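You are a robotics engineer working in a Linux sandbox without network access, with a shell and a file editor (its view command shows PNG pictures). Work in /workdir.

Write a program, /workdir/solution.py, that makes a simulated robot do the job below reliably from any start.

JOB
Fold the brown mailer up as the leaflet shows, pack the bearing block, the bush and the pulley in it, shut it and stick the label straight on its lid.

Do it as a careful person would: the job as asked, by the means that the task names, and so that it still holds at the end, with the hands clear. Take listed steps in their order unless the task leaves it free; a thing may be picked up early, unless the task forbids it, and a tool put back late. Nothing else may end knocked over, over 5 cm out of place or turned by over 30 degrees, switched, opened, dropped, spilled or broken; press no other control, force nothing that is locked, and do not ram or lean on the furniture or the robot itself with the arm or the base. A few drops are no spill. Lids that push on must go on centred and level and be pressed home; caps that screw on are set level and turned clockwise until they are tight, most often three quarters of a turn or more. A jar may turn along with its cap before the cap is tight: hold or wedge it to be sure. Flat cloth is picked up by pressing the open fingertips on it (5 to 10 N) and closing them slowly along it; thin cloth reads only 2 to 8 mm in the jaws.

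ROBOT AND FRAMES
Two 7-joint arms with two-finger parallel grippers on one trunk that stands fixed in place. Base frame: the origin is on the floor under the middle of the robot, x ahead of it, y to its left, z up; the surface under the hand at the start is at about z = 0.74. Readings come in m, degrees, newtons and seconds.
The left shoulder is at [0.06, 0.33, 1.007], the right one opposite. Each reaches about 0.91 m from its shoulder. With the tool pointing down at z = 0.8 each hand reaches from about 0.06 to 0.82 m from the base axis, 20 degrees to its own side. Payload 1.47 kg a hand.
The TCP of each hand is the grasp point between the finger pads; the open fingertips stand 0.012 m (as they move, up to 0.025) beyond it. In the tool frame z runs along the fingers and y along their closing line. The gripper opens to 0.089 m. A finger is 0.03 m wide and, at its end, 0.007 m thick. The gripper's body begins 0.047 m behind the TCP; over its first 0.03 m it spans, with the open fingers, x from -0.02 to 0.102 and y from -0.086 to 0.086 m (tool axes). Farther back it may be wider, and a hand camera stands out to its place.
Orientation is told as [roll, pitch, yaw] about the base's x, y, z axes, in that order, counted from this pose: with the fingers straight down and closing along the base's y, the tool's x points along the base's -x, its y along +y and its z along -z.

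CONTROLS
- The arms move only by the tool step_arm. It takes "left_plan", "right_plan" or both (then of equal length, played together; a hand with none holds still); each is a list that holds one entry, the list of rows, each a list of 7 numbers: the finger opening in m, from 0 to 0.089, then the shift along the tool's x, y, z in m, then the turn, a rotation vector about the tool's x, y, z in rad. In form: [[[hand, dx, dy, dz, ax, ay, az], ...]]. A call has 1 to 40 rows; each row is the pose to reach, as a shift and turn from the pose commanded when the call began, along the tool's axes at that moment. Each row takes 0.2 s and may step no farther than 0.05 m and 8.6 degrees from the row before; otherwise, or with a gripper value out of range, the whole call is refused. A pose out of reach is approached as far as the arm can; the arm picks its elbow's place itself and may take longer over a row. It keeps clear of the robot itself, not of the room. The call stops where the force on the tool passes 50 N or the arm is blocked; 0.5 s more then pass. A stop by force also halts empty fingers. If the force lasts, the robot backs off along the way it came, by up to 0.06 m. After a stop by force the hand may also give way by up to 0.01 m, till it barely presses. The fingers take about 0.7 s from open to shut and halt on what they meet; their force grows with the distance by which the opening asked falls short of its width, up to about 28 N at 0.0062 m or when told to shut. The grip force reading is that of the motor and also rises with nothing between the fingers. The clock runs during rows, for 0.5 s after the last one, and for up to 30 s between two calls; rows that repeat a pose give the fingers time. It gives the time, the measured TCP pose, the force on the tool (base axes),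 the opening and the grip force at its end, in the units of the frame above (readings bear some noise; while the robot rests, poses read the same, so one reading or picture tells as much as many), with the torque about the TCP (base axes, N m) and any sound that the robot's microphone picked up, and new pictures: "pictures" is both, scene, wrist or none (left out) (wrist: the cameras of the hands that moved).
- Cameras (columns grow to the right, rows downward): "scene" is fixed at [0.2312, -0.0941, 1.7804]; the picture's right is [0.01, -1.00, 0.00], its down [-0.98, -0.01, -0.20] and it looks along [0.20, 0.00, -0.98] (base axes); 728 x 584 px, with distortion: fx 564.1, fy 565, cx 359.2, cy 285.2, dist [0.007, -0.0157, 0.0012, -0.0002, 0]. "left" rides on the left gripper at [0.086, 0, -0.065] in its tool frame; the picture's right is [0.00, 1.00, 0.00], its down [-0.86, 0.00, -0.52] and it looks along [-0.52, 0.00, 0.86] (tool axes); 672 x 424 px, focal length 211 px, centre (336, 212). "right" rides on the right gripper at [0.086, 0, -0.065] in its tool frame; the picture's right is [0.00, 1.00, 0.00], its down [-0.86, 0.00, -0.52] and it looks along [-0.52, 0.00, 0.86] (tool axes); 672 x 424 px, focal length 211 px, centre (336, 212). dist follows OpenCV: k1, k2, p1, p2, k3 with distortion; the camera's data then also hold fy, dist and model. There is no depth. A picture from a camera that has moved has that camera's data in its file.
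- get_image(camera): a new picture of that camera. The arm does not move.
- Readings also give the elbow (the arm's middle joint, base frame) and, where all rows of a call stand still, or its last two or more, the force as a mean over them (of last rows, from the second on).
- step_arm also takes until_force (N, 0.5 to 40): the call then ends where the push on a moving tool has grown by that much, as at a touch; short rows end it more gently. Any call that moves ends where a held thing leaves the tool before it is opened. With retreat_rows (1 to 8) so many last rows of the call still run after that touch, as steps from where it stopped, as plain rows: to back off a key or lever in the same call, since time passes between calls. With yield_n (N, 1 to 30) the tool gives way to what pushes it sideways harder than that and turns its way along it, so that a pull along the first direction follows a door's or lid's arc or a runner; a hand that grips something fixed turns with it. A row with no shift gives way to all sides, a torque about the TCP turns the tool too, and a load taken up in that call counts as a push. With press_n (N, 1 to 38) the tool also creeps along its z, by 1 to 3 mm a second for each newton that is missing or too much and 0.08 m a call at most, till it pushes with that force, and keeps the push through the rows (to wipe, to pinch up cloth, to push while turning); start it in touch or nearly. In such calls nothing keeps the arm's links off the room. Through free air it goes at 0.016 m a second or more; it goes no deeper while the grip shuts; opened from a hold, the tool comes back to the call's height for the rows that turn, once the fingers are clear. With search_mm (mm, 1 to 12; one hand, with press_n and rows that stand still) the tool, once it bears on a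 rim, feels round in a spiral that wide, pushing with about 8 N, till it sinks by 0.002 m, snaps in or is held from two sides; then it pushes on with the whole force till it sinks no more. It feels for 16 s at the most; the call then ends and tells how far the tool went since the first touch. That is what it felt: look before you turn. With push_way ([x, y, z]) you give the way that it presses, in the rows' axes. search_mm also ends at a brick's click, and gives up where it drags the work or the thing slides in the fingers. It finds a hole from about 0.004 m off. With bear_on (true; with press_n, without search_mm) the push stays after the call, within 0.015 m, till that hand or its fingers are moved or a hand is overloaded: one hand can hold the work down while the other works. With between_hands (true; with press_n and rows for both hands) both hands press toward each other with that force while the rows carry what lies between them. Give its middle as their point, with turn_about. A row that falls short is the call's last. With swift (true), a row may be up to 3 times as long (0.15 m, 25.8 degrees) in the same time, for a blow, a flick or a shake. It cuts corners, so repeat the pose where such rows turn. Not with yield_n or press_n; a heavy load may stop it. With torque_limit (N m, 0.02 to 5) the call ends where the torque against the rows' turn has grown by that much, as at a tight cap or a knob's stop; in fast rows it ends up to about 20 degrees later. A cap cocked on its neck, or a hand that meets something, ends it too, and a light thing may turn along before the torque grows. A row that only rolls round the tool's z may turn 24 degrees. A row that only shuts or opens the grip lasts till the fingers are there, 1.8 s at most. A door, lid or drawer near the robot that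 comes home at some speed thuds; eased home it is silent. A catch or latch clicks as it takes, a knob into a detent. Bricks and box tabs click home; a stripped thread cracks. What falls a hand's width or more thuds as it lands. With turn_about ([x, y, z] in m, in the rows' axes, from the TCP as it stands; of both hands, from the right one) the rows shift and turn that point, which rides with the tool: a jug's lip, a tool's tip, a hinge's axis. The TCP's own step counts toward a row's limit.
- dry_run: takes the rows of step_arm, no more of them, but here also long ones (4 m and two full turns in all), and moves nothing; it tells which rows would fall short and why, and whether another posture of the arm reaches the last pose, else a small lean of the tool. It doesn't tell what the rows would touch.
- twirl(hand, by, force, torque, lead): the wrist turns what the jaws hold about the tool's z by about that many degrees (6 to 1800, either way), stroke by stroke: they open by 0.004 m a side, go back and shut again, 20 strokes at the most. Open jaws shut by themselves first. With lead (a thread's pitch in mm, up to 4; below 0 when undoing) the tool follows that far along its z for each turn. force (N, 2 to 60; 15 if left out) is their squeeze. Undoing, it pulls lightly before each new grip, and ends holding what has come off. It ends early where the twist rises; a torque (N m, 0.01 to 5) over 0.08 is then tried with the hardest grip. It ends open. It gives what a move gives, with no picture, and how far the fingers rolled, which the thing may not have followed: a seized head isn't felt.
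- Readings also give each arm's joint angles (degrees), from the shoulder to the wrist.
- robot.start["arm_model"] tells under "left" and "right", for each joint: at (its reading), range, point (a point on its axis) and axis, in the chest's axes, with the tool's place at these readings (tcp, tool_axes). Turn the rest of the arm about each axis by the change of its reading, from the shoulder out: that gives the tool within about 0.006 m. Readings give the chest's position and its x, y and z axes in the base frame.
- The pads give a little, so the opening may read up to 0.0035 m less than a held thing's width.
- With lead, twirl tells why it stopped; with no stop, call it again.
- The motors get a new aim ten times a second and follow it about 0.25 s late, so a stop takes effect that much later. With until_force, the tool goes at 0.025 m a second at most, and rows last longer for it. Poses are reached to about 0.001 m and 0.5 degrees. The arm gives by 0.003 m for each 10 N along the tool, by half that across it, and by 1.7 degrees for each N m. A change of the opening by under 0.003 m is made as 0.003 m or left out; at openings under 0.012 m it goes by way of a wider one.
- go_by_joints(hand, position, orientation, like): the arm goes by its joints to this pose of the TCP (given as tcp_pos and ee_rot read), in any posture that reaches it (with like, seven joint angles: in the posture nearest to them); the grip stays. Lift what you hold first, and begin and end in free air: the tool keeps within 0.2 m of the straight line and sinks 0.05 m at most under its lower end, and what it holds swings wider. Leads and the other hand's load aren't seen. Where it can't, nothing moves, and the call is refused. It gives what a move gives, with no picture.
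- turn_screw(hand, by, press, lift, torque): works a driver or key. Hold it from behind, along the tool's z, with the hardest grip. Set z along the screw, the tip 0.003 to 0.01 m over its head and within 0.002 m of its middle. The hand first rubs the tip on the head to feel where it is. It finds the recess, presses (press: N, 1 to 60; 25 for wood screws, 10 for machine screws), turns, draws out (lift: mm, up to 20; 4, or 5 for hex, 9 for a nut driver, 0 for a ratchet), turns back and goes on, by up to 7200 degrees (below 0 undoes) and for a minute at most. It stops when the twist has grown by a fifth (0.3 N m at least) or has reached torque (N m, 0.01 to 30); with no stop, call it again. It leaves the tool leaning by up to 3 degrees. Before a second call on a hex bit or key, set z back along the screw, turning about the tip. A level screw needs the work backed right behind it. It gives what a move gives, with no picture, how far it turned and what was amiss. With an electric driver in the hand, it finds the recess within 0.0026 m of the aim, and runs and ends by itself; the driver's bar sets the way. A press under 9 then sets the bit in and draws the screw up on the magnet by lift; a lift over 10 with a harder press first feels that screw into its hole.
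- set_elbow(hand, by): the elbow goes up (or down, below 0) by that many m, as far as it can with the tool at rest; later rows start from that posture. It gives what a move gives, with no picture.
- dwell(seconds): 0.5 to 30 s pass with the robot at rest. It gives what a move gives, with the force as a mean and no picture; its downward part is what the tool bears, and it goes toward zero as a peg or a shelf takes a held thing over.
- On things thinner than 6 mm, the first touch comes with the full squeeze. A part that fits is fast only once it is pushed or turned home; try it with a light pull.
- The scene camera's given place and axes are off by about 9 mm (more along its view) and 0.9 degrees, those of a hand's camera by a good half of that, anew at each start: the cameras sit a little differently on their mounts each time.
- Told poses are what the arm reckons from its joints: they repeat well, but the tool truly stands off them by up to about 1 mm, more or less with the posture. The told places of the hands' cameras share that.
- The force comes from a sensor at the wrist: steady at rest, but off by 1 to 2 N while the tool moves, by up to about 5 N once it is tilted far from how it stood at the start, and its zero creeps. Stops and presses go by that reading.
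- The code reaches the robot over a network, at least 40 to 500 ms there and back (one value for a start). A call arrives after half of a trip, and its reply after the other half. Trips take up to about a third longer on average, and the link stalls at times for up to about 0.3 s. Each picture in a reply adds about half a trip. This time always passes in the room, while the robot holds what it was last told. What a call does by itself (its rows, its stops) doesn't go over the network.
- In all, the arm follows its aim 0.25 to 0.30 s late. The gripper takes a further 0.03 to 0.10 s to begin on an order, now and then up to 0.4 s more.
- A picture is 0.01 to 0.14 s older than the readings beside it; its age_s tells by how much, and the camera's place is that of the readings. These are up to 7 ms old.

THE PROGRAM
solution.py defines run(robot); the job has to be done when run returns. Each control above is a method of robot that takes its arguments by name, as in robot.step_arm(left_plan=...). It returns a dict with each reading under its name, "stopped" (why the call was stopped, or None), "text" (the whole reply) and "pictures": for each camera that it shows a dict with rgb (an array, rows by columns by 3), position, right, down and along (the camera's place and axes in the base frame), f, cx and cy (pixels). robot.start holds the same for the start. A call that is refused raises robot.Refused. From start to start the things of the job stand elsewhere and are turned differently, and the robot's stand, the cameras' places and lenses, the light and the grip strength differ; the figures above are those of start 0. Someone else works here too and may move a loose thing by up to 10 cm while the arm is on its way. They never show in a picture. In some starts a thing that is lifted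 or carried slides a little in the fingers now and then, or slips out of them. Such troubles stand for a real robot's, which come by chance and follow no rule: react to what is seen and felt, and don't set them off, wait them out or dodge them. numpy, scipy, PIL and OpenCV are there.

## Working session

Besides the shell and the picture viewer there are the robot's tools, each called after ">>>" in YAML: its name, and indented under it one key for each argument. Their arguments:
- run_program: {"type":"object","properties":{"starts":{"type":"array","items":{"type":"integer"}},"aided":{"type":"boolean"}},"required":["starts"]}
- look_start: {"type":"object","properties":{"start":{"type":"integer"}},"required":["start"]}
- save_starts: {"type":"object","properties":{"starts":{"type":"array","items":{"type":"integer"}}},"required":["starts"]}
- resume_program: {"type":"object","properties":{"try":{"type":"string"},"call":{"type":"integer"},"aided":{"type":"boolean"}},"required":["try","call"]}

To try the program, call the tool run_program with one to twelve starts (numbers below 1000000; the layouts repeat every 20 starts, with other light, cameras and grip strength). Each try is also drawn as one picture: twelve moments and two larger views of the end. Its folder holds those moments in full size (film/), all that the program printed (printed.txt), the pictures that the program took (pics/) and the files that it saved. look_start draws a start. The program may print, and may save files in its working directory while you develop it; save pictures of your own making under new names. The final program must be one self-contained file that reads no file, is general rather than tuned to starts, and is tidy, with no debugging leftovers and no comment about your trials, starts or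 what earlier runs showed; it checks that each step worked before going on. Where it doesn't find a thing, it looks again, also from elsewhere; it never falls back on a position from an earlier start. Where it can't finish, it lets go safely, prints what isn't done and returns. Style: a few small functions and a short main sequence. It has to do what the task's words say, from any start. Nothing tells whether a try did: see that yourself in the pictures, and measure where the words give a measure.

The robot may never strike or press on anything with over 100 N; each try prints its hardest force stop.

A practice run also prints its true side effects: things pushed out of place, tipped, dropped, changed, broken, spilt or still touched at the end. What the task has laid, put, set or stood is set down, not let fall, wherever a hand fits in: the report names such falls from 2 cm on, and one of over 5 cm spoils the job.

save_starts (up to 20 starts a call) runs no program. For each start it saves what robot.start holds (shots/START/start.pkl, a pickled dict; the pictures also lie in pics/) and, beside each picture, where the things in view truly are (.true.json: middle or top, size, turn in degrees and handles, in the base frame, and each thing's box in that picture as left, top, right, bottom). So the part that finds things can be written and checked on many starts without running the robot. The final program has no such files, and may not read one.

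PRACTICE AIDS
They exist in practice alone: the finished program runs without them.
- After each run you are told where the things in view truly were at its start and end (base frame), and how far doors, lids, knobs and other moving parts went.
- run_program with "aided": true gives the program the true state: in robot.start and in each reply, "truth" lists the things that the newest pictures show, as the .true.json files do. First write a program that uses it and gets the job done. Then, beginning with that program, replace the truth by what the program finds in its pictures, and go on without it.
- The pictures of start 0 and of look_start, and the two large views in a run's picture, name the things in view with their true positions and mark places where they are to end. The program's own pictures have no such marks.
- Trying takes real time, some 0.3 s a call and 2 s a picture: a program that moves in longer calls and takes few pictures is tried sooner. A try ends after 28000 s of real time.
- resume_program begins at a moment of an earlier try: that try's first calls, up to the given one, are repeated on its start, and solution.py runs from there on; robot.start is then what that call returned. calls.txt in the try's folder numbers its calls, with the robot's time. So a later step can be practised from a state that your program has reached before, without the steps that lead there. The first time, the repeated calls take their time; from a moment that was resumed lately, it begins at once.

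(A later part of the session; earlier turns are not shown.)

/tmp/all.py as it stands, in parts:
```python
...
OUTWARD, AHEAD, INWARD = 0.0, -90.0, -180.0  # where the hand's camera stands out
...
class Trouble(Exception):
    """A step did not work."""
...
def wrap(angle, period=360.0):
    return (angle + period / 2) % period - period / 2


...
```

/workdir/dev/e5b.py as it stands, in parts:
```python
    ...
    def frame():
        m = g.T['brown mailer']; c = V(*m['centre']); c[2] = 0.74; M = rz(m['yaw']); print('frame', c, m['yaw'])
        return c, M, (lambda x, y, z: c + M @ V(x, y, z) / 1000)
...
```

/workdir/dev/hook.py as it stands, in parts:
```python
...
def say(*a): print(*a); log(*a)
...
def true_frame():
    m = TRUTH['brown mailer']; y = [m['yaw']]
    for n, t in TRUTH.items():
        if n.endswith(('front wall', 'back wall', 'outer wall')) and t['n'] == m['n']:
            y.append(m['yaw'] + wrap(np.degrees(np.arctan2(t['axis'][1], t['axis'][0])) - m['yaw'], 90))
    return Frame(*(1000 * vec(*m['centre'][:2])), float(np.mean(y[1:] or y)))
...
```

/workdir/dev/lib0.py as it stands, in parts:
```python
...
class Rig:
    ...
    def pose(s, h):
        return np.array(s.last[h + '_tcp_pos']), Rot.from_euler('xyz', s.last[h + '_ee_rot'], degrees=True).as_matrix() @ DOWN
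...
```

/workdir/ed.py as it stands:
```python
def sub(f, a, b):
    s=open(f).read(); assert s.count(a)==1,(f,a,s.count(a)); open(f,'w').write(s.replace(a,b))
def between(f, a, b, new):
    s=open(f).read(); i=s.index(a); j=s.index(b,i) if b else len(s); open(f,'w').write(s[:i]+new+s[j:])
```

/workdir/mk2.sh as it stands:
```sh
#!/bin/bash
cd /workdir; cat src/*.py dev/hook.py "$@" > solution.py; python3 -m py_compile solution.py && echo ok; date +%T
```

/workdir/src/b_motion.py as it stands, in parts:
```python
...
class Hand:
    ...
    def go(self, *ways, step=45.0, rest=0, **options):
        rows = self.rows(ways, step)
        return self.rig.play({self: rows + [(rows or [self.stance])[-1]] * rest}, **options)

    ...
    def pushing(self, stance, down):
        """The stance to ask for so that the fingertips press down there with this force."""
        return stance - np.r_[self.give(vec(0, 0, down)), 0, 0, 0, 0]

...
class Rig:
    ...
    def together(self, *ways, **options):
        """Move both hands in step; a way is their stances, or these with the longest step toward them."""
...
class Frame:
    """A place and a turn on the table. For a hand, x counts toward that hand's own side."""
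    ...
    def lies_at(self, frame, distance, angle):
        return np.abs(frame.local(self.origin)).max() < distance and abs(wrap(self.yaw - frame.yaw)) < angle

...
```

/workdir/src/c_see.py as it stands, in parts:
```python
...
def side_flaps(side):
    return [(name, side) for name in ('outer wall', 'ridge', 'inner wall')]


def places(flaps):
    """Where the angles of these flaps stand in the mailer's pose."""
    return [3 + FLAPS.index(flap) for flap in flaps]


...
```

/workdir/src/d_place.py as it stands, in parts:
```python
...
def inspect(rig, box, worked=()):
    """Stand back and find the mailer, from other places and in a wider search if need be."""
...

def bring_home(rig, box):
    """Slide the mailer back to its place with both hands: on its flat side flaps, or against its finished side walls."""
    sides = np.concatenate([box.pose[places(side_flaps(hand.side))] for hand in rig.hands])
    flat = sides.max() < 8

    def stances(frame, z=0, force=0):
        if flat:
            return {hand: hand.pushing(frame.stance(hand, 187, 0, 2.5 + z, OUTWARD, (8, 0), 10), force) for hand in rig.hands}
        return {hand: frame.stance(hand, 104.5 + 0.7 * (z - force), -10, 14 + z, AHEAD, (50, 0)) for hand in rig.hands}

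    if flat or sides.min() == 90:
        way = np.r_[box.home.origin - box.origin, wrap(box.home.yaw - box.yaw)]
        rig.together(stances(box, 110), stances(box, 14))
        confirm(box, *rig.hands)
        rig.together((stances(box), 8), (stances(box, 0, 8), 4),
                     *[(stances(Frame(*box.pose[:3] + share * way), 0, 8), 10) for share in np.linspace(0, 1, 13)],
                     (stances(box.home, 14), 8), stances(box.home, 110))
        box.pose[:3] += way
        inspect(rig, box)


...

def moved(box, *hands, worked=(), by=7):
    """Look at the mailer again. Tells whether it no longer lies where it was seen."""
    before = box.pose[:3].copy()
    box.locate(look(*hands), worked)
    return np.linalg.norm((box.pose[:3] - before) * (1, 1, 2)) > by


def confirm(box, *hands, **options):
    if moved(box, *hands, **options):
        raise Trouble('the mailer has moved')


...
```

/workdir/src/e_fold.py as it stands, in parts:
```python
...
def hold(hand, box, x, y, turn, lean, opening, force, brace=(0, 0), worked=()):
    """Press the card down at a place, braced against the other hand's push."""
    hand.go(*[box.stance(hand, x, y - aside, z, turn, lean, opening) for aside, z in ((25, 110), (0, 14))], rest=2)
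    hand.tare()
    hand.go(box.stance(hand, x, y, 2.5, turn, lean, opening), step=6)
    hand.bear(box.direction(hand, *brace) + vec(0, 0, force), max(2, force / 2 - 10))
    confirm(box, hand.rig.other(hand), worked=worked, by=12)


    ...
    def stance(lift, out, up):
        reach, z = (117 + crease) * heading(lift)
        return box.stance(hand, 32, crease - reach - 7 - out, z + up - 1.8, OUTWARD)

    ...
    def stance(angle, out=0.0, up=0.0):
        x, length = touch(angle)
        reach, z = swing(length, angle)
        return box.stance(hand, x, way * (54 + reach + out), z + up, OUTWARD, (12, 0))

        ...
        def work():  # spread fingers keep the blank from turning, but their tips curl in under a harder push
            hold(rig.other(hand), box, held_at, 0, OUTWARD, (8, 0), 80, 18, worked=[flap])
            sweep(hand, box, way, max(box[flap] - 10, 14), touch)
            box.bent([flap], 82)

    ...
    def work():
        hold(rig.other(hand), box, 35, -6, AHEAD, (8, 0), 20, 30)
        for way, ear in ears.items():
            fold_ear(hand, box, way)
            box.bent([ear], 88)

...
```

>>> run_program:
  starts: [69,65,39,21,35]
  aided: true

```text
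start 69: the program ran to its end; ended at 475 s after 176 calls; force stops 0; side effects: none; picture: runs/151_start69/film.png
truly, at the start (base frame, m): brown mailer middle [0.481, -0.018, 0.741], turned 7.0 degrees; bearing block middle [0.335, 0.265, 0.748], turned -49.0 degrees; brown mailer inside top [0.48, -0.014, 0.743], turned 7.0 degrees; bush middle [0.349, 0.419, 0.748], turned -90.0 degrees; pulley middle [0.576, 0.288, 0.748], turned -41.0 degrees; label middle [0.31, -0.226, 0.815], turned -118.0 degrees; brown mailer front wall middle [0.491, -0.102, 0.741], turned to 0.0 degrees (shut 90.0, open 0.0); brown mailer left front ear middle [0.373, -0.115, 0.741], turned to -0.0 degrees (shut 90.0, open 0.0); brown mailer left outer wall middle [0.352, -0.033, 0.741], turned to -0.0 degrees (shut 90.0, open 0.0); label feeder middle [0.354, -0.25, 0.777], turned -118.0 degrees; brown mailer left wall top middle [0.317, -0.037, 0.741], turned to 0.0 degrees (shut 90.0, open 0.0); brown mailer tuck flap middle [0.451, 0.23, 0.741], turned to -0.0 degrees (shut 90.0, open 0.0); brown mailer right front ear middle [0.609, -0.087, 0.741], turned to -0.0 degrees (shut 90.0, open 0.0); brown mailer back wall middle [0.47, 0.067, 0.741], turned to -0.0 degrees (shut 90.0, open 0.0); brown mailer left back ear middle [0.353, 0.052, 0.741], turned to 0.0 degrees (shut 90.0, open 0.0); brown mailer right outer wall middle [0.61, -0.002, 0.741], turned to -0.0 degrees (shut 90.0, open 0.0)
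truly, at the end (base frame, m): brown mailer middle [0.45, 0.162, 0.765], turned 94.0 degrees; bearing block middle [0.303, 0.51, 0.748], turned 0.0 degrees; brown mailer inside top [0.446, 0.162, 0.765], turned 94.0 degrees; bush middle [0.408, 0.51, 0.748], turned -60.0 degrees; pulley middle [0.581, 0.51, 0.748], turned -41.0 degrees; label middle [0.31, -0.226, 0.815], turned -118.0 degrees; brown mailer right front ear middle [0.507, 0.285, 0.814], turned to 0.0 degrees (shut 90.0, open 0.0); brown mailer left front ear middle [0.523, 0.048, 0.814], turned to -0.0 degrees (shut 90.0, open 0.0); brown mailer left inner wall middle [0.464, -0.036, 0.766], turned to -0.0 degrees (shut 90.0, open 0.0); brown mailer right wall top middle [0.44, 0.327, 0.765], turned to -1.5 degrees (shut 90.0, open 0.0); brown mailer right inner wall middle [0.438, 0.361, 0.765], turned to 0.5 degrees (shut 90.0, open 0.0); brown mailer left wall top middle [0.461, -0.002, 0.765], turned to 0.0 degrees (shut 90.0, open 0.0); brown mailer right outer wall middle [0.442, 0.292, 0.765], turned to -0.1 degrees (shut 90.0, open 0.0); brown mailer left outer wall middle [0.459, 0.033, 0.765], turned to 0.2 degrees (shut 90.0, open 0.0); brown mailer front wall middle [0.516, 0.167, 0.815], turned to 31.7 degrees (shut 90.0, open 0.0); brown mailer left back ear middle [0.38, 0.039, 0.742], turned to 0.1 degrees (shut 90.0, open 0.0)
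truly, parts that move: brown mailer front wall turns from 90 (shut) to 0 (open) degrees: 0 at the start, 0 to 69 on the way, 31.7 at the end; brown mailer left front ear turns from 90 (shut) to 0 (open) degrees: -0 at the start, -0 to -0 on the way, -0 at the end; brown mailer left outer wall turns from 90 (shut) to 0 (open) degrees: -0 at the start, -0 to 2.9 on the way, 0.2 at the end; brown mailer left wall top turns from 90 (shut) to 0 (open) degrees: 0 at the start, 0 to 0.1 on the way, 0 at the end; brown mailer tuck flap turns from 90 (shut) to 0 (open) degrees: -0 at the start, -0 to -0 on the way, -0 at the end; brown mailer right front ear turns from 90 (shut) to 0 (open) degrees: -0 at the start, -0 to 0.1 on the way, 0 at the end; brown mailer back wall turns from 90 (shut) to 0 (open) degrees: -0 at the start, -0 to 69.5 on the way, 25.5 at the end; brown mailer left back ear turns from 90 (shut) to 0 (open) degrees: 0 at the start, -2 to 0.1 on the way, 0.1 at the end
survey err [-0.2  1.1] -0.1 [0.88, 0.91, 0.82, 0.89, 0.91, 0.89] [ 4.5  4.7  2.9 -0.2  0.5  0.3] [-2.5  3.4  1.4  0.   0.3  0.2]
105 t=217 LOOK inspect<stand_walls [0.58, 0.62] BAD at [468.  161.   91.2] tilt 24 err [ 1.1 -4.2  0. ] fw=25/32 bw=28/1
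119 t=267 LOOK inspect<stand [0.58, 0.62] BAD at [463. 161.  92.] tilt 25 err [ 0.9 -5.1  0. ] fw=26/32 bw=28/1
134 t=318 LOOK inspect<stand [0.57, 0.62] BAD at [457.  162.   93.3] tilt 28 err [ 0.7 -6.5 -0.1] fw=25/32 bw=32/1
139 t=327 LOOK confirm<hold [0.52] BAD at [459.  162.   93.1] tilt 23 err [-0.1 -5.6  0.5] fw=28/79 bw=33/5
147 t=368 LOOK inspect<stand [0.57, 0.52] BAD at [455.  162.   93.9] tilt 27 err [ 1.3 -5.4 -0.1] fw=22/32 bw=32/1
152 t=378 LOOK confirm<hold [0.5] BAD at [456.  162.   93.7] tilt 23 err [ 0.  -5.7  0.5] fw=29/79 bw=33/5
160 t=419 LOOK inspect<stand [0.56, 0.5] BAD at [454.  162.   93.9] tilt 26 err [ 1.  -5.6  0. ] fw=22/32 bw=32/1
164 t=426 LOOK confirm<hold [0.5] BAD at [454.  162.   93.7] tilt 19 err [-0.7 -3.5 -0.2] fw=28/75 bw=30/7
172 t=468 LOOK inspect<stand [0.59, 0.66] BAD at [450.  162.   93.9] tilt 26 err [ 0.9 -6.2 -0.2] fw=28/32 bw=28/1
Gave up: could not stand the back wall. Not done: fold the mailer, pack the parts, shut the lid, stick the label on.
steps intplac@51 thecrea@73 bacwall@105 end@176
label [-377.6  165.9] yaw -32 [0.815, 0.816]

start 65: the program ran to its end; ended at 413 s after 161 calls; force stops 0; side effects: none; picture: runs/151_start65/film.png
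truly, at the start (base frame, m): brown mailer middle [0.485, -0.012, 0.741], turned -73.0 degrees; bearing block middle [0.387, 0.309, 0.748], turned -117.0 degrees; brown mailer inside top [0.489, -0.011, 0.743], turned -73.0 degrees; bush middle [0.554, 0.287, 0.748], turned 137.0 degrees; pulley middle [0.643, 0.234, 0.748], turned -88.0 degrees; label middle [0.573, -0.361, 0.815], turned -52.0 degrees; brown mailer left inner wall middle [0.427, 0.178, 0.741], turned to 0.0 degrees (shut 90.0, open 0.0); brown mailer left wall top middle [0.437, 0.145, 0.741], turned to 0.0 degrees (shut 90.0, open 0.0); brown mailer left back ear middle [0.531, 0.126, 0.741], turned to 0.0 degrees (shut 90.0, open 0.0); brown mailer left outer wall middle [0.447, 0.112, 0.741], turned to -0.0 degrees (shut 90.0, open 0.0); brown mailer left lid wing middle [0.615, 0.142, 0.741], turned to 0.0 degrees (shut 90.0, open 0.0); brown mailer left front ear middle [0.37, 0.077, 0.741], turned to -0.0 degrees (shut 90.0, open 0.0); brown mailer right front ear middle [0.439, -0.15, 0.741], turned to -0.0 degrees (shut 90.0, open 0.0); brown mailer front wall middle [0.403, -0.037, 0.741], turned to 0.0 degrees (shut 90.0, open 0.0); brown mailer back wall middle [0.567, 0.012, 0.741], turned to -0.0 degrees (shut 90.0, open 0.0); brown mailer right outer wall middle [0.523, -0.137, 0.741], turned to -0.0 degrees (shut 90.0, open 0.0)
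truly, at the end (base frame, m): brown mailer middle [0.44, 0.073, 0.763], turned 97.0 degrees; bearing block middle [0.393, 0.43, 0.748], turned -180.0 degrees; brown mailer inside top [0.436, 0.072, 0.763], turned 97.0 degrees; bush middle [0.55, 0.421, 0.748], turned 137.0 degrees; pulley middle [0.633, 0.491, 0.748], turned -88.0 degrees; label middle [0.573, -0.361, 0.815], turned -52.0 degrees; brown mailer right front ear middle [0.492, 0.199, 0.808], turned to -0.0 degrees (shut 90.0, open 0.0); brown mailer left front ear middle [0.523, -0.036, 0.808], turned to -0.0 degrees (shut 90.0, open 0.0); brown mailer left inner wall middle [0.466, -0.124, 0.763], turned to -0.0 degrees (shut 90.0, open 0.0); brown mailer left wall top middle [0.462, -0.091, 0.763], turned to -0.0 degrees (shut 90.0, open 0.0); brown mailer right inner wall middle [0.414, 0.27, 0.763], turned to 0.9 degrees (shut 90.0, open 0.0); brown mailer right wall top middle [0.419, 0.236, 0.763], turned to -1.4 degrees (shut 90.0, open 0.0); brown mailer left outer wall middle [0.457, -0.056, 0.763], turned to 0.0 degrees (shut 90.0, open 0.0); brown mailer right outer wall middle [0.423, 0.202, 0.763], turned to 0.1 degrees (shut 90.0, open 0.0); brown mailer front wall middle [0.508, 0.082, 0.809], turned to 31.0 degrees (shut 90.0, open 0.0); brown mailer left back ear middle [0.377, -0.055, 0.742], turned to 0.1 degrees (shut 90.0, open 0.0)
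truly, parts that move: brown mailer left inner wall turns from 90 (shut) to 0 (open) degrees: 0 at the start, 0 to 0 on the way, -0 at the end; brown mailer left wall top turns from 90 (shut) to 0 (open) degrees: 0 at the start, 0 to 0 on the way, -0 at the end; brown mailer left back ear turns from 90 (shut) to 0 (open) degrees: 0 at the start, 0 to 0.1 on the way, 0.1 at the end; brown mailer left outer wall turns from 90 (shut) to 0 (open) degrees: -0 at the start, -0.5 to 2.4 on the way, 0 at the end; brown mailer left lid wing turns from 90 (shut) to 0 (open) degrees: 0 at the start, 0 to 0.1 on the way, 0.1 at the end; brown mailer left front ear turns from 90 (shut) to 0 (open) degrees: -0 at the start, -0 to -0 on the way, -0 at the end; brown mailer right front ear turns from 90 (shut) to 0 (open) degrees: -0 at the start, -0 to -0 on the way, -0 at the end; brown mailer front wall turns from 90 (shut) to 0 (open) degrees: 0 at the start, 0 to 68.4 on the way, 31 at the end
survey err [-0.9 -1.5] 0.2 [0.86, 0.9, 0.81, 0.76, 0.83, 0.86] [ 0.7 -2.5  8.3 -0.1  0.4  0.2] [ 4.9 -4.3 -1.3  0.1  0.   0.5]
89 t=173 LOOK inspect<stand_walls [0.47, 0.41] BAD at [463.   70.   91.2] tilt 24 err [-0.4 -3.3 -0.1] fw=24/80 bw=28/1
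94 t=180 LOOK confirm<hold [0.23] BAD at [463.   70.   91.8] tilt 16 err [-0.4 -3.3 -0.6] fw=24/71 bw=28/9
103 t=220 LOOK inspect<stand [0.44, 0.31] BAD at [458.   70.   91.9] tilt 23 err [-1.3 -4.2 -0.1] fw=18/79 bw=33/1
108 t=227 LOOK confirm<hold [0.18] BAD at [458.   70.   92.4] tilt 14 err [-1.4 -4.1 -0.6] fw=18/69 bw=33/9
116 t=266 LOOK inspect<stand [0.41, 0.33] BAD at [453.  71.  93.] tilt 23 err [-1.4 -3.4 -0.3] fw=17/31 bw=33/1
122 t=275 LOOK confirm<hold [0.19] BAD at [453.   71.   94.1] tilt 11 err [-1.5 -3.4 -1.3] fw=17/63 bw=33/13
130 t=314 LOOK inspect<stand [0.43, 0.32] BAD at [448.   71.   94.4] tilt 23 err [-0.8 -3.7 -0.2] fw=23/31 bw=29/1
135 t=321 LOOK confirm<hold [0.21] BAD at [448.   72.   95.3] tilt 13 err [-1.9 -3.6 -1.1] fw=23/66 bw=29/11
144 t=361 LOOK inspect<stand [0.39, 0.27] BAD at [444.   72.   95.6] tilt 23 err [-1.  -3.8  0.1] fw=15/31 bw=33/1
149 t=369 LOOK confirm<hold [0.2] BAD at [444.   73.   96.5] tilt 14 err [-2.1 -3.7 -0.8] fw=15/69 bw=33/9
157 t=408 LOOK inspect<stand [0.42, 0.3] BAD at [440.   73.   97.5] tilt 23 err [-0.9 -3.9 -0.1] fw=22/31 bw=29/1
Gave up: could not stand the back wall. Not done: fold the mailer, pack the parts, shut the lid, stick the label on.
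steps intplac@43 thecrea@59 bacwall@89 end@161
label [-447.6  -75.2] yaw 30 [0.815, 0.816]

start 39: the program ran to its end; ended at 300 s after 135 calls; force stops 0; side effects: none; picture: runs/151_start39/film.png
truly, at the start (base frame, m): brown mailer middle [0.647, -0.042, 0.741], turned 120.0 degrees; bearing block middle [0.566, 0.269, 0.748], turned 114.0 degrees; brown mailer inside top [0.644, -0.044, 0.743], turned 120.0 degrees; bush middle [0.539, 0.378, 0.748], turned 115.0 degrees; pulley middle [0.692, 0.225, 0.748], turned -62.0 degrees; label middle [0.595, -0.381, 0.815], turned -84.0 degrees; brown mailer tuck flap middle [0.431, -0.166, 0.741], turned to -0.0 degrees (shut 90.0, open 0.0); brown mailer lid middle [0.5, -0.126, 0.741], turned to -0.0 degrees (shut 90.0, open 0.0); brown mailer right lid wing middle [0.445, -0.031, 0.741], turned to 0.0 degrees (shut 90.0, open 0.0); brown mailer back wall middle [0.573, -0.085, 0.741], turned to -0.0 degrees (shut 90.0, open 0.0); brown mailer left lid wing middle [0.555, -0.222, 0.741], turned to 0.0 degrees (shut 90.0, open 0.0); brown mailer right inner wall middle [0.549, 0.131, 0.741], turned to 0.0 degrees (shut 90.0, open 0.0); brown mailer right back ear middle [0.515, 0.019, 0.741], turned to 0.0 degrees (shut 90.0, open 0.0); brown mailer right wall top middle [0.566, 0.101, 0.741], turned to 0.0 degrees (shut 90.0, open 0.0); brown mailer left back ear middle [0.633, -0.187, 0.741], turned to 0.0 degrees (shut 90.0, open 0.0); brown mailer right outer wall middle [0.583, 0.071, 0.741], turned to -0.0 degrees (shut 90.0, open 0.0)
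truly, at the end (base frame, m): brown mailer middle [0.544, 0.015, 0.741], turned 85.0 degrees; bearing block middle [0.633, 0.429, 0.748], turned 180.0 degrees; brown mailer inside top [0.54, 0.015, 0.743], turned 85.0 degrees; bush middle [0.539, 0.378, 0.748], turned 115.0 degrees; pulley middle [0.542, 0.49, 0.748], turned -62.0 degrees; label middle [0.595, -0.381, 0.815], turned -84.0 degrees; brown mailer right lid wing middle [0.477, 0.132, 0.855], turned to 0.0 degrees (shut 90.0, open 0.0); brown mailer left lid wing middle [0.456, -0.087, 0.855], turned to 0.2 degrees (shut 90.0, open 0.0); brown mailer left front ear middle [0.591, -0.109, 0.771], turned to -0.9 degrees (shut 90.0, open 0.0); brown mailer right back ear middle [0.492, 0.139, 0.77], turned to -7.3 degrees (shut 90.0, open 0.0); brown mailer right front ear middle [0.613, 0.128, 0.771], turned to -0.9 degrees (shut 90.0, open 0.0); brown mailer right inner wall middle [0.563, 0.213, 0.741], turned to 0.1 degrees (shut 90.0, open 0.0); brown mailer left inner wall middle [0.525, -0.183, 0.742], turned to 0.1 degrees (shut 90.0, open 0.0); brown mailer right wall top middle [0.56, 0.179, 0.742], turned to -0.1 degrees (shut 90.0, open 0.0); brown mailer tuck flap middle [0.45, 0.024, 0.933], turned to -0.0 degrees (shut 90.0, open 0.0); brown mailer left wall top middle [0.529, -0.149, 0.742], turned to -0.1 degrees (shut 90.0, open 0.0)
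truly, parts that move: brown mailer tuck flap turns from 90 (shut) to 0 (open) degrees: -0 at the start, -0 to -0 on the way, -0 at the end; brown mailer lid turns from 90 (shut) to 0 (open) degrees: -0 at the start, -0.5 to 1.5 on the way, 0.9 at the end; brown mailer right lid wing turns from 90 (shut) to 0 (open) degrees: 0 at the start, 0 to 1.4 on the way, 0 at the end; brown mailer back wall turns from 90 (shut) to 0 (open) degrees: -0 at the start, -0.1 to 144.2 on the way, 79.6 at the end; brown mailer left lid wing turns from 90 (shut) to 0 (open) degrees: 0 at the start, 0 to 0.3 on the way, 0.2 at the end; brown mailer right inner wall turns from 90 (shut) to 0 (open) degrees: 0 at the start, 0 to 0.1 on the way, 0.1 at the end; brown mailer right back ear turns from 90 (shut) to 0 (open) degrees: 0 at the start, -18.2 to 0.6 on the way, -7.3 at the end; brown mailer right wall top turns from 90 (shut) to 0 (open) degrees: 0 at the start, -0.1 to 0.1 on the way, -0.1 at the end
survey err [0.6 0.1] -0.0 [0.71, 0.7, 0.76, 0.67, 0.84, 0.7] [-0.4  2.8  0.2 -0.  -0.2  0.2] [-2.4  0.9  1.6  0.4  0.4 -0.2]
home [533.   7.  90.] -> [509.    6.  105.7] wanted [490.   -0.3 114. ]
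home [509.    6.  105.7] -> [523.    9.   95.1] wanted [535.    9.7  90. ]
home [523.    9.   95.1] -> [557.   25.   74.8] wanted [575.   24.7  66. ]
home [557.   25.   74.8] -> [544.   15.   84.9] wanted [535.    9.7  90. ]
Gave up: enough. Not done: fold the mailer, pack the parts, shut the lid, stick the label on.
steps intplac@32 thecrea@47 bacwall@77 frowall@90 end@135
label [-390.   -85.3] yaw 11 [0.815, 0.816]

start 21: the program ran to its end; ended at 365 s after 165 calls; force stops 0; side effects: none; picture: runs/151_start21/film.png
truly, at the start (base frame, m): brown mailer middle [0.484, -0.053, 0.741], turned 29.0 degrees; bearing block middle [0.358, 0.299, 0.748], turned 106.0 degrees; brown mailer inside top [0.482, -0.049, 0.743], turned 29.0 degrees; bush middle [0.582, 0.371, 0.748], turned 116.0 degrees; pulley middle [0.556, 0.282, 0.748], turned 98.0 degrees; label middle [0.542, -0.422, 0.815], turned -76.0 degrees; brown mailer left front ear middle [0.421, -0.184, 0.741], turned to -0.0 degrees (shut 90.0, open 0.0); brown mailer right lid wing middle [0.497, 0.149, 0.741], turned to 0.0 degrees (shut 90.0, open 0.0); brown mailer left outer wall middle [0.37, -0.116, 0.741], turned to -0.0 degrees (shut 90.0, open 0.0); brown mailer left wall top middle [0.34, -0.133, 0.741], turned to -0.0 degrees (shut 90.0, open 0.0); brown mailer front wall middle [0.525, -0.127, 0.741], turned to 0.0 degrees (shut 90.0, open 0.0); brown mailer left inner wall middle [0.31, -0.15, 0.741], turned to 0.0 degrees (shut 90.0, open 0.0); brown mailer right back ear middle [0.546, 0.078, 0.741], turned to 0.0 degrees (shut 90.0, open 0.0); brown mailer left back ear middle [0.339, -0.037, 0.741], turned to 0.0 degrees (shut 90.0, open 0.0); brown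 mailer right inner wall middle [0.657, 0.044, 0.741], turned to 0.0 degrees (shut 90.0, open 0.0); brown mailer tuck flap middle [0.362, 0.165, 0.741], turned to -0.0 degrees (shut 90.0, open 0.0)
truly, at the end (base frame, m): brown mailer middle [0.484, -0.005, 0.741], turned 84.0 degrees; bearing block middle [0.442, 0.34, 0.748], turned -180.0 degrees; brown mailer inside top [0.48, -0.005, 0.743], turned 84.0 degrees; bush middle [0.582, 0.371, 0.748], turned 116.0 degrees; pulley middle [0.501, 0.441, 0.748], turned 80.0 degrees; label middle [0.542, -0.422, 0.815], turned -76.0 degrees; brown mailer right lid wing middle [0.438, 0.11, 0.857], turned to 1.4 degrees (shut 90.0, open 0.0); brown mailer left lid wing middle [0.414, -0.109, 0.857], turned to 0.1 degrees (shut 90.0, open 0.0); brown mailer left front ear middle [0.529, -0.13, 0.771], turned to -1.1 degrees (shut 90.0, open 0.0); brown mailer tuck flap middle [0.426, 0.001, 0.937], turned to 0.1 degrees (shut 90.0, open 0.0); brown mailer right back ear middle [0.429, 0.117, 0.771], turned to -26.8 degrees (shut 90.0, open 0.0); brown mailer right front ear middle [0.554, 0.106, 0.771], turned to -1.1 degrees (shut 90.0, open 0.0); brown mailer right inner wall middle [0.505, 0.193, 0.742], turned to 0.0 degrees (shut 90.0, open 0.0); brown mailer left inner wall middle [0.462, -0.203, 0.742], turned to 0.1 degrees (shut 90.0, open 0.0); brown mailer right wall top middle [0.501, 0.158, 0.742], turned to -0.0 degrees (shut 90.0, open 0.0); brown mailer left wall top middle [0.466, -0.169, 0.742], turned to -0.1 degrees (shut 90.0, open 0.0)
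truly, parts that move: brown mailer left front ear turns from 90 (shut) to 0 (open) degrees: -0 at the start, -6.9 to -0 on the way, -1.1 at the end; brown mailer right lid wing turns from 90 (shut) to 0 (open) degrees: 0 at the start, 0 to 1.5 on the way, 1.4 at the end; brown mailer left outer wall turns from 90 (shut) to 0 (open) degrees: -0 at the start, -0.6 to 4.6 on the way, 0 at the end; brown mailer left wall top turns from 90 (shut) to 0 (open) degrees: -0 at the start, -4.4 to -0 on the way, -0.1 at the end; brown mailer front wall turns from 90 (shut) to 0 (open) degrees: 0 at the start, 0 to 139.7 on the way, 83.2 at the end; brown mailer left inner wall turns from 90 (shut) to 0 (open) degrees: 0 at the start, -5.8 to 1.7 on the way, 0.1 at the end; brown mailer right back ear turns from 90 (shut) to 0 (open) degrees: 0 at the start, -50.1 to 0.2 on the way, -26.8 at the end; brown mailer left back ear turns from 90 (shut) to 0 (open) degrees: 0 at the start, -50.1 to 0.1 on the way, -26.8 at the end
survey err [0.2 0.2] -0.2 [0.9, 0.85, 0.77, 0.82, 0.88, 0.84] [-3.6 -1.6 -9.5 -0.1  0.  -0.3] [-2.8 -0.1  9.  -0.1  0.3 -0.1]
6 FITS fits<find_label [0.0, 0.06, 0.0, 0.04, 0.0, 0.0] from [ 520.  -402.   140.    75.5    0. ] by [-3.2 -1.1  0.4  0.   0. ] err [26.5 -2.5 36.4  0.5]
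set the pulley aside: it slipped out
91 t=166 LOOK inspect<stand_walls [0.62, 0.55] BAD at [465.  -7.  90.] tilt 25 err [ 0.5 -4.5  0.1] fw=27/81 bw=27/1
97 t=174 LOOK confirm<hold [0.45] BAD at [465.  -7.  90.] tilt 19 err [ 0.5 -3.2 -0.1] fw=31/74 bw=18/7
106 t=215 LOOK inspect<stand [0.6, 0.49] BAD at [462.   -7.   89.4] tilt 25 err [ 0.6 -5.2  0.5] fw=27/81 bw=28/1
111 t=222 LOOK confirm<hold [0.23] BAD at [463.   -7.   88.8] tilt 15 err [ 0.7 -4.2  1.1] fw=27/68 bw=28/11
home [457.   -9.   88.9] -> [449.  -12.  103.3] wanted [425. -20. 114.]
home [449.  -12.  103.3] -> [460.  -12.   95.1] wanted [470. -10.  90.]
home [460.  -12.   95.1] -> [493.    5.   74.3] wanted [510.   5.  66.]
home [493.    5.   74.3] -> [484.   -5.   83.7] wanted [470. -10.  90.]
Gave up: enough. Not done: fold the mailer, pack the parts, shut the lid, stick the label on.
steps intplac@46 thecrea@61 bacwall@91 frowall@120 end@165
label [-408.7 -101.3] yaw 20 [0.815, 0.816]

start 35: the program ran to its end; ended at 350 s after 152 calls; force stops 0; side effects: none; picture: runs/151_start35/film.png
truly, at the start (base frame, m): brown mailer middle [0.573, 0.14, 0.741], turned -176.0 degrees; bearing block middle [0.442, 0.297, 0.748], turned 139.0 degrees; brown mailer inside top [0.573, 0.136, 0.743], turned -176.0 degrees; bush middle [0.389, 0.485, 0.748], turned -39.0 degrees; pulley middle [0.536, 0.415, 0.748], turned -47.0 degrees; label middle [0.417, -0.259, 0.815], turned -124.0 degrees; brown mailer right lid wing middle [0.475, -0.037, 0.741], turned to 0.0 degrees (shut 90.0, open 0.0); brown mailer lid middle [0.585, -0.029, 0.741], turned to -0.0 degrees (shut 90.0, open 0.0); brown mailer back wall middle [0.579, 0.055, 0.741], turned to -0.0 degrees (shut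 90.0, open 0.0); brown mailer right back ear middle [0.461, 0.048, 0.741], turned to 0.0 degrees (shut 90.0, open 0.0); brown mailer tuck flap middle [0.591, -0.109, 0.741], turned to -0.0 degrees (shut 90.0, open 0.0); brown mailer right outer wall middle [0.443, 0.131, 0.741], turned to -0.0 degrees (shut 90.0, open 0.0); brown mailer left lid wing middle [0.695, -0.021, 0.741], turned to 0.0 degrees (shut 90.0, open 0.0); brown mailer right wall top middle [0.409, 0.128, 0.741], turned to 0.0 degrees (shut 90.0, open 0.0); brown mailer left back ear middle [0.698, 0.065, 0.741], turned to 0.0 degrees (shut 90.0, open 0.0); brown mailer right inner wall middle [0.374, 0.126, 0.741], turned to 0.0 degrees (shut 90.0, open 0.0)
truly, at the end (base frame, m): brown mailer middle [0.482, 0.134, 0.741], turned 85.0 degrees; bearing block middle [0.494, 0.52, 0.748], turned -180.0 degrees; brown mailer inside top [0.479, 0.135, 0.743], turned 85.0 degrees; bush middle [0.389, 0.485, 0.748], turned -39.0 degrees; pulley middle [0.624, 0.47, 0.748], turned -16.0 degrees; label middle [0.417, -0.259, 0.815], turned -124.0 degrees; brown mailer right lid wing middle [0.426, 0.25, 0.856], turned to 0.4 degrees (shut 90.0, open 0.0); brown mailer left lid wing middle [0.404, 0.031, 0.856], turned to -1.0 degrees (shut 90.0, open 0.0); brown mailer left front ear middle [0.529, 0.011, 0.771], turned to -1.1 degrees (shut 90.0, open 0.0); brown mailer tuck flap middle [0.407, 0.142, 0.936], turned to 0.1 degrees (shut 90.0, open 0.0); brown mailer right back ear middle [0.426, 0.257, 0.77], turned to -23.4 degrees (shut 90.0, open 0.0); brown mailer right front ear middle [0.552, 0.247, 0.771], turned to -1.1 degrees (shut 90.0, open 0.0); brown mailer right inner wall middle [0.502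, 0.333, 0.742], turned to 0.1 degrees (shut 90.0, open 0.0); brown mailer left inner wall middle [0.463, -0.064, 0.742], turned to 0.1 degrees (shut 90.0, open 0.0); brown mailer right wall top middle [0.498, 0.298, 0.742], turned to -0.1 degrees (shut 90.0, open 0.0); brown mailer left wall top middle [0.467, -0.03, 0.742], turned to -0.1 degrees (shut 90.0, open 0.0)
truly, parts that move: brown mailer right lid wing turns from 90 (shut) to 0 (open) degrees: 0 at the start, 0 to 0.5 on the way, 0.4 at the end; brown mailer lid turns from 90 (shut) to 0 (open) degrees: -0 at the start, -0.2 to 3.6 on the way, 2.1 at the end; brown mailer back wall turns from 90 (shut) to 0 (open) degrees: -0 at the start, -0 to 154.1 on the way, 82.6 at the end; brown mailer right back ear turns from 90 (shut) to 0 (open) degrees: 0 at the start, -51.5 to 0.6 on the way, -23.4 at the end; brown mailer tuck flap turns from 90 (shut) to 0 (open) degrees: -0 at the start, -0 to 0.1 on the way, 0.1 at the end; brown mailer right outer wall turns from 90 (shut) to 0 (open) degrees: -0 at the start, -3.7 to 4.4 on the way, 0 at the end; brown mailer left lid wing turns from 90 (shut) to 0 (open) degrees: 0 at the start, -1.1 to 1.1 on the way, -1 at the end; brown mailer right wall top turns from 90 (shut) to 0 (open) degrees: 0 at the start, -4.4 to 0 on the way, -0.1 at the end
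survey err [-0.2 -0.2] 0.1 [0.88, 0.9, 0.88, 0.86, 0.86, 0.89] [-1.9 -0.4  2.6 -0.3 -0.4  0.2] [  7.3  -1.8 -15.    0.1  -0.1  -0.3]
91 t=194 LOOK inspect<stand_walls [0.46, 0.56] BAD at [466.  121.   91.3] tilt 24 err [-1.1 -3.8 -0.4] fw=25/80 bw=27/1
98 t=204 LOOK confirm<hold [0.25] BAD at [466.  121.   91.8] tilt 13 err [-1.1 -3.8 -0.9] fw=25/68 bw=27/12
home [458.  123.   94.6] -> [443.  125.  106.3] wanted [425.  118.2 114. ]
home [443.  125.  106.3] -> [460.  128.   95.7] wanted [470.  128.2  90. ]
home [460.  128.   95.7] -> [497.  145.   73.7] wanted [510.  143.2  66. ]
home [497.  145.   73.7] -> [482.  134.   84.3] wanted [470.  128.2  90. ]
Gave up: enough. Not done: fold the mailer, pack the parts, shut the lid, stick the label on.
steps intplac@31 thecrea@61 bacwall@91 frowall@107 end@152
label [-397.2   30.5] yaw -29 [0.815, 0.816]
```

```bash
cd /workdir; for f in runs/12[23]_start*/log.txt runs/135_start*/log.txt runs/151_start{39,21,35}/log.txt; do echo -n "$(echo $f | cut -d/ -f2) "; awk '/===== stand the back/{a=1} /===== stand the front/{a=0} a&&/LOOK inspect/{l=$0} END{print l}' $f | sed 's/.*\] *at/at/' | cut -c1-150; done; awk '/===== stand the back/{a=1} /===== fold the ears/{a=0} a' runs/151_start35/log.txt | cut -c1-170 | head -36
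```

```text
122_start21 at [469.   -4.   84.2] tilt 0 err [ 0.3 -0.2 -0. ] fw=29/29 bw=83/86 beL=0/-11
122_start22 at [460.   97.   95.7] tilt 0 err [-0.6 -0.4 -0.2] fw=30/31 bw=82/85 beR=0/-8
122_start24 
122_start29 at [459.  162.   95.1] tilt 0 err [ 0.2 -0.9  0. ] fw=31/32 bw=83/83 beR=0/-8 beL=0/-8
122_start31 at [466.   13.   91.1] tilt 0 err [-0.7  0.4  0.1] fw=31/31 bw=85/86 beR=0/-9 beL=0/-9
122_start33 at [476.  196.   92.3] tilt 0 err [0.1 0.5 0. ] fw=28/29 bw=85/85
123_start24 at [470.  172.   91.7] tilt 0 err [-0.  -0.4 -0.1] fw=32/31 bw=84/87 beL=0/-9
123_start28 at [456. -11.  86.] tilt 0 err [ 0. -0.  0.] fw=30/31 bw=82/87 beR=0/-12 beL=0/-12
123_start32 at [456.  24.  89.] tilt 0 err [ 0.8 -0.3  0.4] fw=30/32 bw=85/83 beR=0/-11 beL=0/-11
123_start34 at [461.   64.   93.4] tilt 0 err [ 0.1 -0.1  0.2] fw=30/31 bw=81/85 beR=0/-11 beL=0/-11
123_start35 at [460.  126.   95.1] tilt 0 err [ 0.2 -0.3 -0.4] fw=29/28 bw=84/85 beR=0/-10
123_start38 at [457.   37.   95.1] tilt 0 err [-0.2 -0.   0.1] fw=31/32 bw=86/85 beR=0/-11
123_start39 at [536.    7.   85.4] tilt 0 err [-0.3 -0.3  0.4] fw=30/31 bw=83/82 beR=0/-6 beL=0/-6
135_start51 at [459.   10.   87.7] tilt 0 err [-0.7  0.4 -0.1] fw=29/29 bw=82/85 beR=0/-10 beL=0/-10
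135_start58 at [462.  40.  94.] tilt 0 err [ 1.1 -0.  -0.3] fw=31/30 bw=82/87 beR=0/-8 beL=0/-8
135_start77 at [440.   66.   93.4] tilt 0 err [-0.9 -0.7 -0. ] fw=32/32 bw=83/85 beR=0/-11 beL=0/-11
151_start39 at [536.    6.   89.4] tilt 0 err [ 0.5 -0.9 -0.1] fw=31/32 bw=77/80 beR=0/-7 beL=0/-7
151_start21 at [459.   -9.   88.3] tilt 0 err [ 0.4 -0.5  0.1] fw=31/30 bw=80/88 beL=0/-27
151_start35 at [462.  124.   93.4] tilt 0 err [-0.4  0.   0.1] fw=31/32 bw=79/83 beR=0/-24
===== stand the back wall 91
92 t=197 hold<stand l tip [185.3   0.4] 16.7 err [-1.7  0.4  0.6] F [-0.3 -0.5] -0.6 op 80.0 q3 43 q7 91 
93 t=199 hold<stand l tip [186.  -0.] 7.8 err [-1.  -0.   3.2] F [0.2 0.2] 6.3 op 81.5 q3 41 q7 93 
94 t=200 bear<hold l tip [185.8   1. ] 4.5 err [-1.5 -2.6  6.4] F [-1.6 -0.5] 13.2 op 84.7 q3 40 q7 94 
95 t=201 bear<hold l tip [185.7   1.3] 3.0 err [-1.  -3.3  7.4] F [-1.1 -0.6] 15.5 op 86.4 q3 40 q7 94 
96 t=203 bear<hold l tip [185.8   1.4] 2.4 err [-0.5 -3.4  7.9] F [ 0.4 -1. ] 16.2 op 86.7 q3 40 q7 94 
97 t=204 bear<hold l tip [185.7   1.5] 2.0 err [-0.8 -3.2  8.2] F [-1.1 -0.4] 17.1 op 87.3 q3 39 q7 95 
98 t=204 LOOK confirm<hold [0.25] BAD at [466.  121.   91.8] tilt 13 err [-1.1 -3.8 -0.9] fw=25/68 bw=27/12
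100 t=215 sweep<stand r tip [28.  18.6] 38.6 err [-2.  -0.3 10.9] F [5.1 8.1] 18.9 op 0.0 q3 -18 q7 112 
102 t=240 sweep<stand r tip [220.6  90.2] 169.7 err [ 0.6  0.2 -0.3] F [-0.   0.5] 0.0 op 0.0 q3 -22 q7 129 
104 t=242 back_off<stand_back l tip [201.1   2. ] 100.0 err [ 0.9  0.3 -0. ] F [0.3 0.7] 0.6 op 80.0 q3 46 q7 78 
105 t=244 stand_back<inspect l tip [199.4 -23.6] 169.9 err [-0.3 -0.7 -0.1] F [0.2 0.6] 0.5 op 88.7 q3 48 q7 87 
105 t=244 stand_back<inspect r tip [200.4 -16.7] 169.8 err [ 0.1  0.5 -0.2] F [-0.   0.1] 0.0 op 88.7 q3 -25 q7 117 
107 t=244 LOOK inspect<stand [0.63, 0.73]  at [462.  124.   93.4] tilt 0 err [-0.4  0.   0.1] fw=31/32 bw=79/83 beR=0/-24
===== stand the front wall 107
108 t=248 hold<stand r tip [172.2   0.2] 16.0 err [ 0.2  0.2 -0.1] F [-0.1 -0.3] -0.2 op 80.3 q3 -17 q7 99 
109 t=249 hold<stand r tip [171.6  -0.3] 5.1 err [-0.4 -0.3  0.5] F [0.2 0.3] 0.9 op 80.3 q3 -18 q7 97 
110 t=251 bear<hold r tip [171.6   0.8] 2.8 err [-3.7 -4.7  9.9] F [-1.4  0.3] 16.7 op 84.1 q3 -17 q7 97 
111 t=251 LOOK confirm<hold [0.65]  at [462.  124.   93.4] tilt 0 err [-0.7  0.   0.2] fw=31/32 bw=82/83 beR=0/-24
112 t=260 sweep<stand l tip [-68.3 -22.5] 34.3 err [-0.3 -3.6  6.6] F [ 1.4 -2.5] 9.0 op 0.0 q3 49 q7 136 
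114 t=286 sweep<stand l tip [220.1 -89.8] 170.7 err [0.1 0.2 0.7] F [ 0.1 -0. ] -0.2 op 0.0 q3 52 q7 95 
116 t=288 back_off<stand_back r tip [185.2   1.9] 99.7 err [ 0.3 -0.1 -0.3] F [ 0.2 -0.3] 0.3 op 80.3 q3 -23 q7 105 
117 t=290 stand_back<inspect l tip [197.9 -32.1] 170.3 err [-0.4  0.5  0.3] F [-0.1  0. ] 0.0 op 88.7 q3 50 q7 84 
117 t=290 stand_back<inspect r tip [201.   -7.1] 170.0 err [0.1 0.3 0. ] F [0.2 0.2] 0.6 op 88.7 q3 -25 q7 118 
120 t=292 LOOK inspect<stand [0.67, 0.74]  at [458.  123.   94.6] tilt 0 err [ 0.2 -0.3 -0.3] fw=84/82 bw=82/82 beR=0/-24
121 t=295 bring_home<fold_ears l tip [187.1  -0.4] 18.7 err [ 0.1 -0.4  0.1] F [0.1 0.5] 0.0 op 9.3 q3 2 q7 80 
121 t=295 bring_home<fold_ears r tip [188.    0.4] 18.6 err [ 1.   0.4 -0. ] F [ 0.1 -0.2] -0.5 op 10.4 q3 -18 q7 97 
123 t=295 LOOK confirm<bring_home [0.46, 0.51]  at [458.  123.   94.6] tilt 0 err [ 1.4 -0.7 -0.3] fw=83/82 bw=82/85 beR=0/-24 beL=0/-23
124 t=302 bring_home<fold_ears l tip [172.4  96.5] 114.5 err [ 0.1 -0.5 -0.1] F [0.2 0.2] -0.1 op 9.3 q3 8 q7 106 
124 t=302 bring_home<fold_ears r tip [180.3 -28.6] 115.0 err [0.5 0.5 0.5] F [ 0.3 -0.3] -0.2 op 9.9 q3 -17 q7 85 
125 t=304 stand_back<inspect l tip [ 174.6 -100.2] 170.0 err [ 0.1 -0.5  0. ] F [0.4 0.9] 0.3 op 88.4 q3 7 q7 90 
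125 t=304 stand_back<inspect r tip [190.8  63.4] 170.2 err [0.  0.2 0.2] F [ 0.2 -0.2] 0.1 op 88.7 q3 -18 q7 123 
127 t=304 LOOK inspect<bring_home [0.65, 0.6]  at [443.  125.  106.3] tilt 0 err [-0.8 -0.2  0.1] fw=84/84 bw=82/84 beR=0/-24
home [458.  123.   94.6] -> [443.  125.  106.3] wanted [425.  118.2 114. ]
128 t=307 bring_home<fold_ears l tip [187.2  -0.2] 18.1 err [ 0.2 -0.2 -0.4] F [-0.  -0.7] -0.1 op 8.7 q3 6 q7 91 
128 t=307 bring_home<fold_ears r tip [187.2   0. ] 18.8 err [0.2 0.  0.3] F [-0.1  0.2] -0.4 op 9.6 q3 -17 q7 85 
```

```bash
cd /workdir; python3 - <<'E'
from ed import *
sub('src/e_fold.py', """    hand.go(*[box.stance(hand, x, y - aside, z, turn, lean, opening) for aside, z in ((25, 110), (0, 14))], rest=2)
""", """    narrow = min(opening, 44)  # to land on a blank that has rocked over onto its lid
    hand.go(*[box.stance(hand, x, y - aside, z, turn, lean, gap) for aside, z, gap in ((25, 110, narrow), (0, 12, narrow), (0, 12, opening))], rest=2)
""")
between('src/d_place.py', "def bring_home", "def moved", '''def carry_home(rig, box, flat):
    """Slide the mailer toward its place with both hands: on its flat side flaps, or against its finished side walls."""
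    def stances(frame, z=0, force=0):
        if flat:
            return {hand: hand.pushing(frame.stance(hand, 187, 0, 2.5 + z, OUTWARD, (8, 0), 10), force) for hand in rig.hands}
        return {hand: frame.stance(hand, 104.5 + 0.7 * (z - force), -10, 14 + z, AHEAD, (50, 0)) for hand in rig.hands}

    way = np.r_[box.home.origin - box.origin, wrap(box.home.yaw - box.yaw)]
    rig.together(stances(box, 110), stances(box, 14))
    confirm(box, *rig.hands)
    rig.together((stances(box), 8), (stances(box, 0, 8), 4),
                 *[(stances(Frame(*box.pose[:3] + share * way), 0, 8), 10) for share in np.linspace(0, 1, 13)],
                 (stances(box.home, 14), 8), stances(box.home, 110))
    box.pose[:3] += way


def bring_home(rig, box):
    """Put the mailer back if it has been shifted or turned far from its place, unless its sides are half made."""
    sides = box.pose[places(side_flaps(1) + side_flaps(-1))]
    for _ in range(2):
        if box.home and not box.lies_at(box.home, 35, 10) and (sides.max() < 8 or sides.min() == 90):
            with suppress(Trouble):
                carry_home(rig, box, sides.max() < 8)
            inspect(rig, box)


def insist(rig, box, what, work, flaps=(), done=None, tries=5):
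    """Do some work on these flaps and look at the outcome, until it is done (or, with no such test, has met no trouble)."""
    for _ in range(tries):
        bring_home(rig, box)
        smooth = True
        try:
            work()
        except Trouble as trouble:
            print(f'{what}: {trouble}')
            smooth = False
        inspect(rig, box, flaps)
        if done() if done else smooth:
            return
    raise Trouble(f'could not {what}')


''')
E
cat > dev/x215.py <<'E'
def knock(rig, box, pose):
    home = box.home; flat = box.pose[places(side_flaps(1))].max() < 8
    box.home = Frame(*(home.pose + pose)); before = true_frame().pose
    try: carry_home(rig, box, flat)
    except Trouble as t: say(t)
    inspect(rig, box)
    say('knock', before, '->', true_frame().pose, 'wanted', box.home.pose)
    box.home = home
    bring_home(rig, box)
    say('   back', true_frame().pose, 'wanted', home.pose)
_shut, _stick = shut, stick_label
def shut(rig, box):
    knock(rig, box, (40, 15, -30)); _shut(rig, box)
def stick_label(rig, box, label, edge):
    knock(rig, box, (-30, -10, 30)); _stick(rig, box, label, edge)
E
./mk2.sh dev/x215.py
```

```text
ok
00:01:06
```

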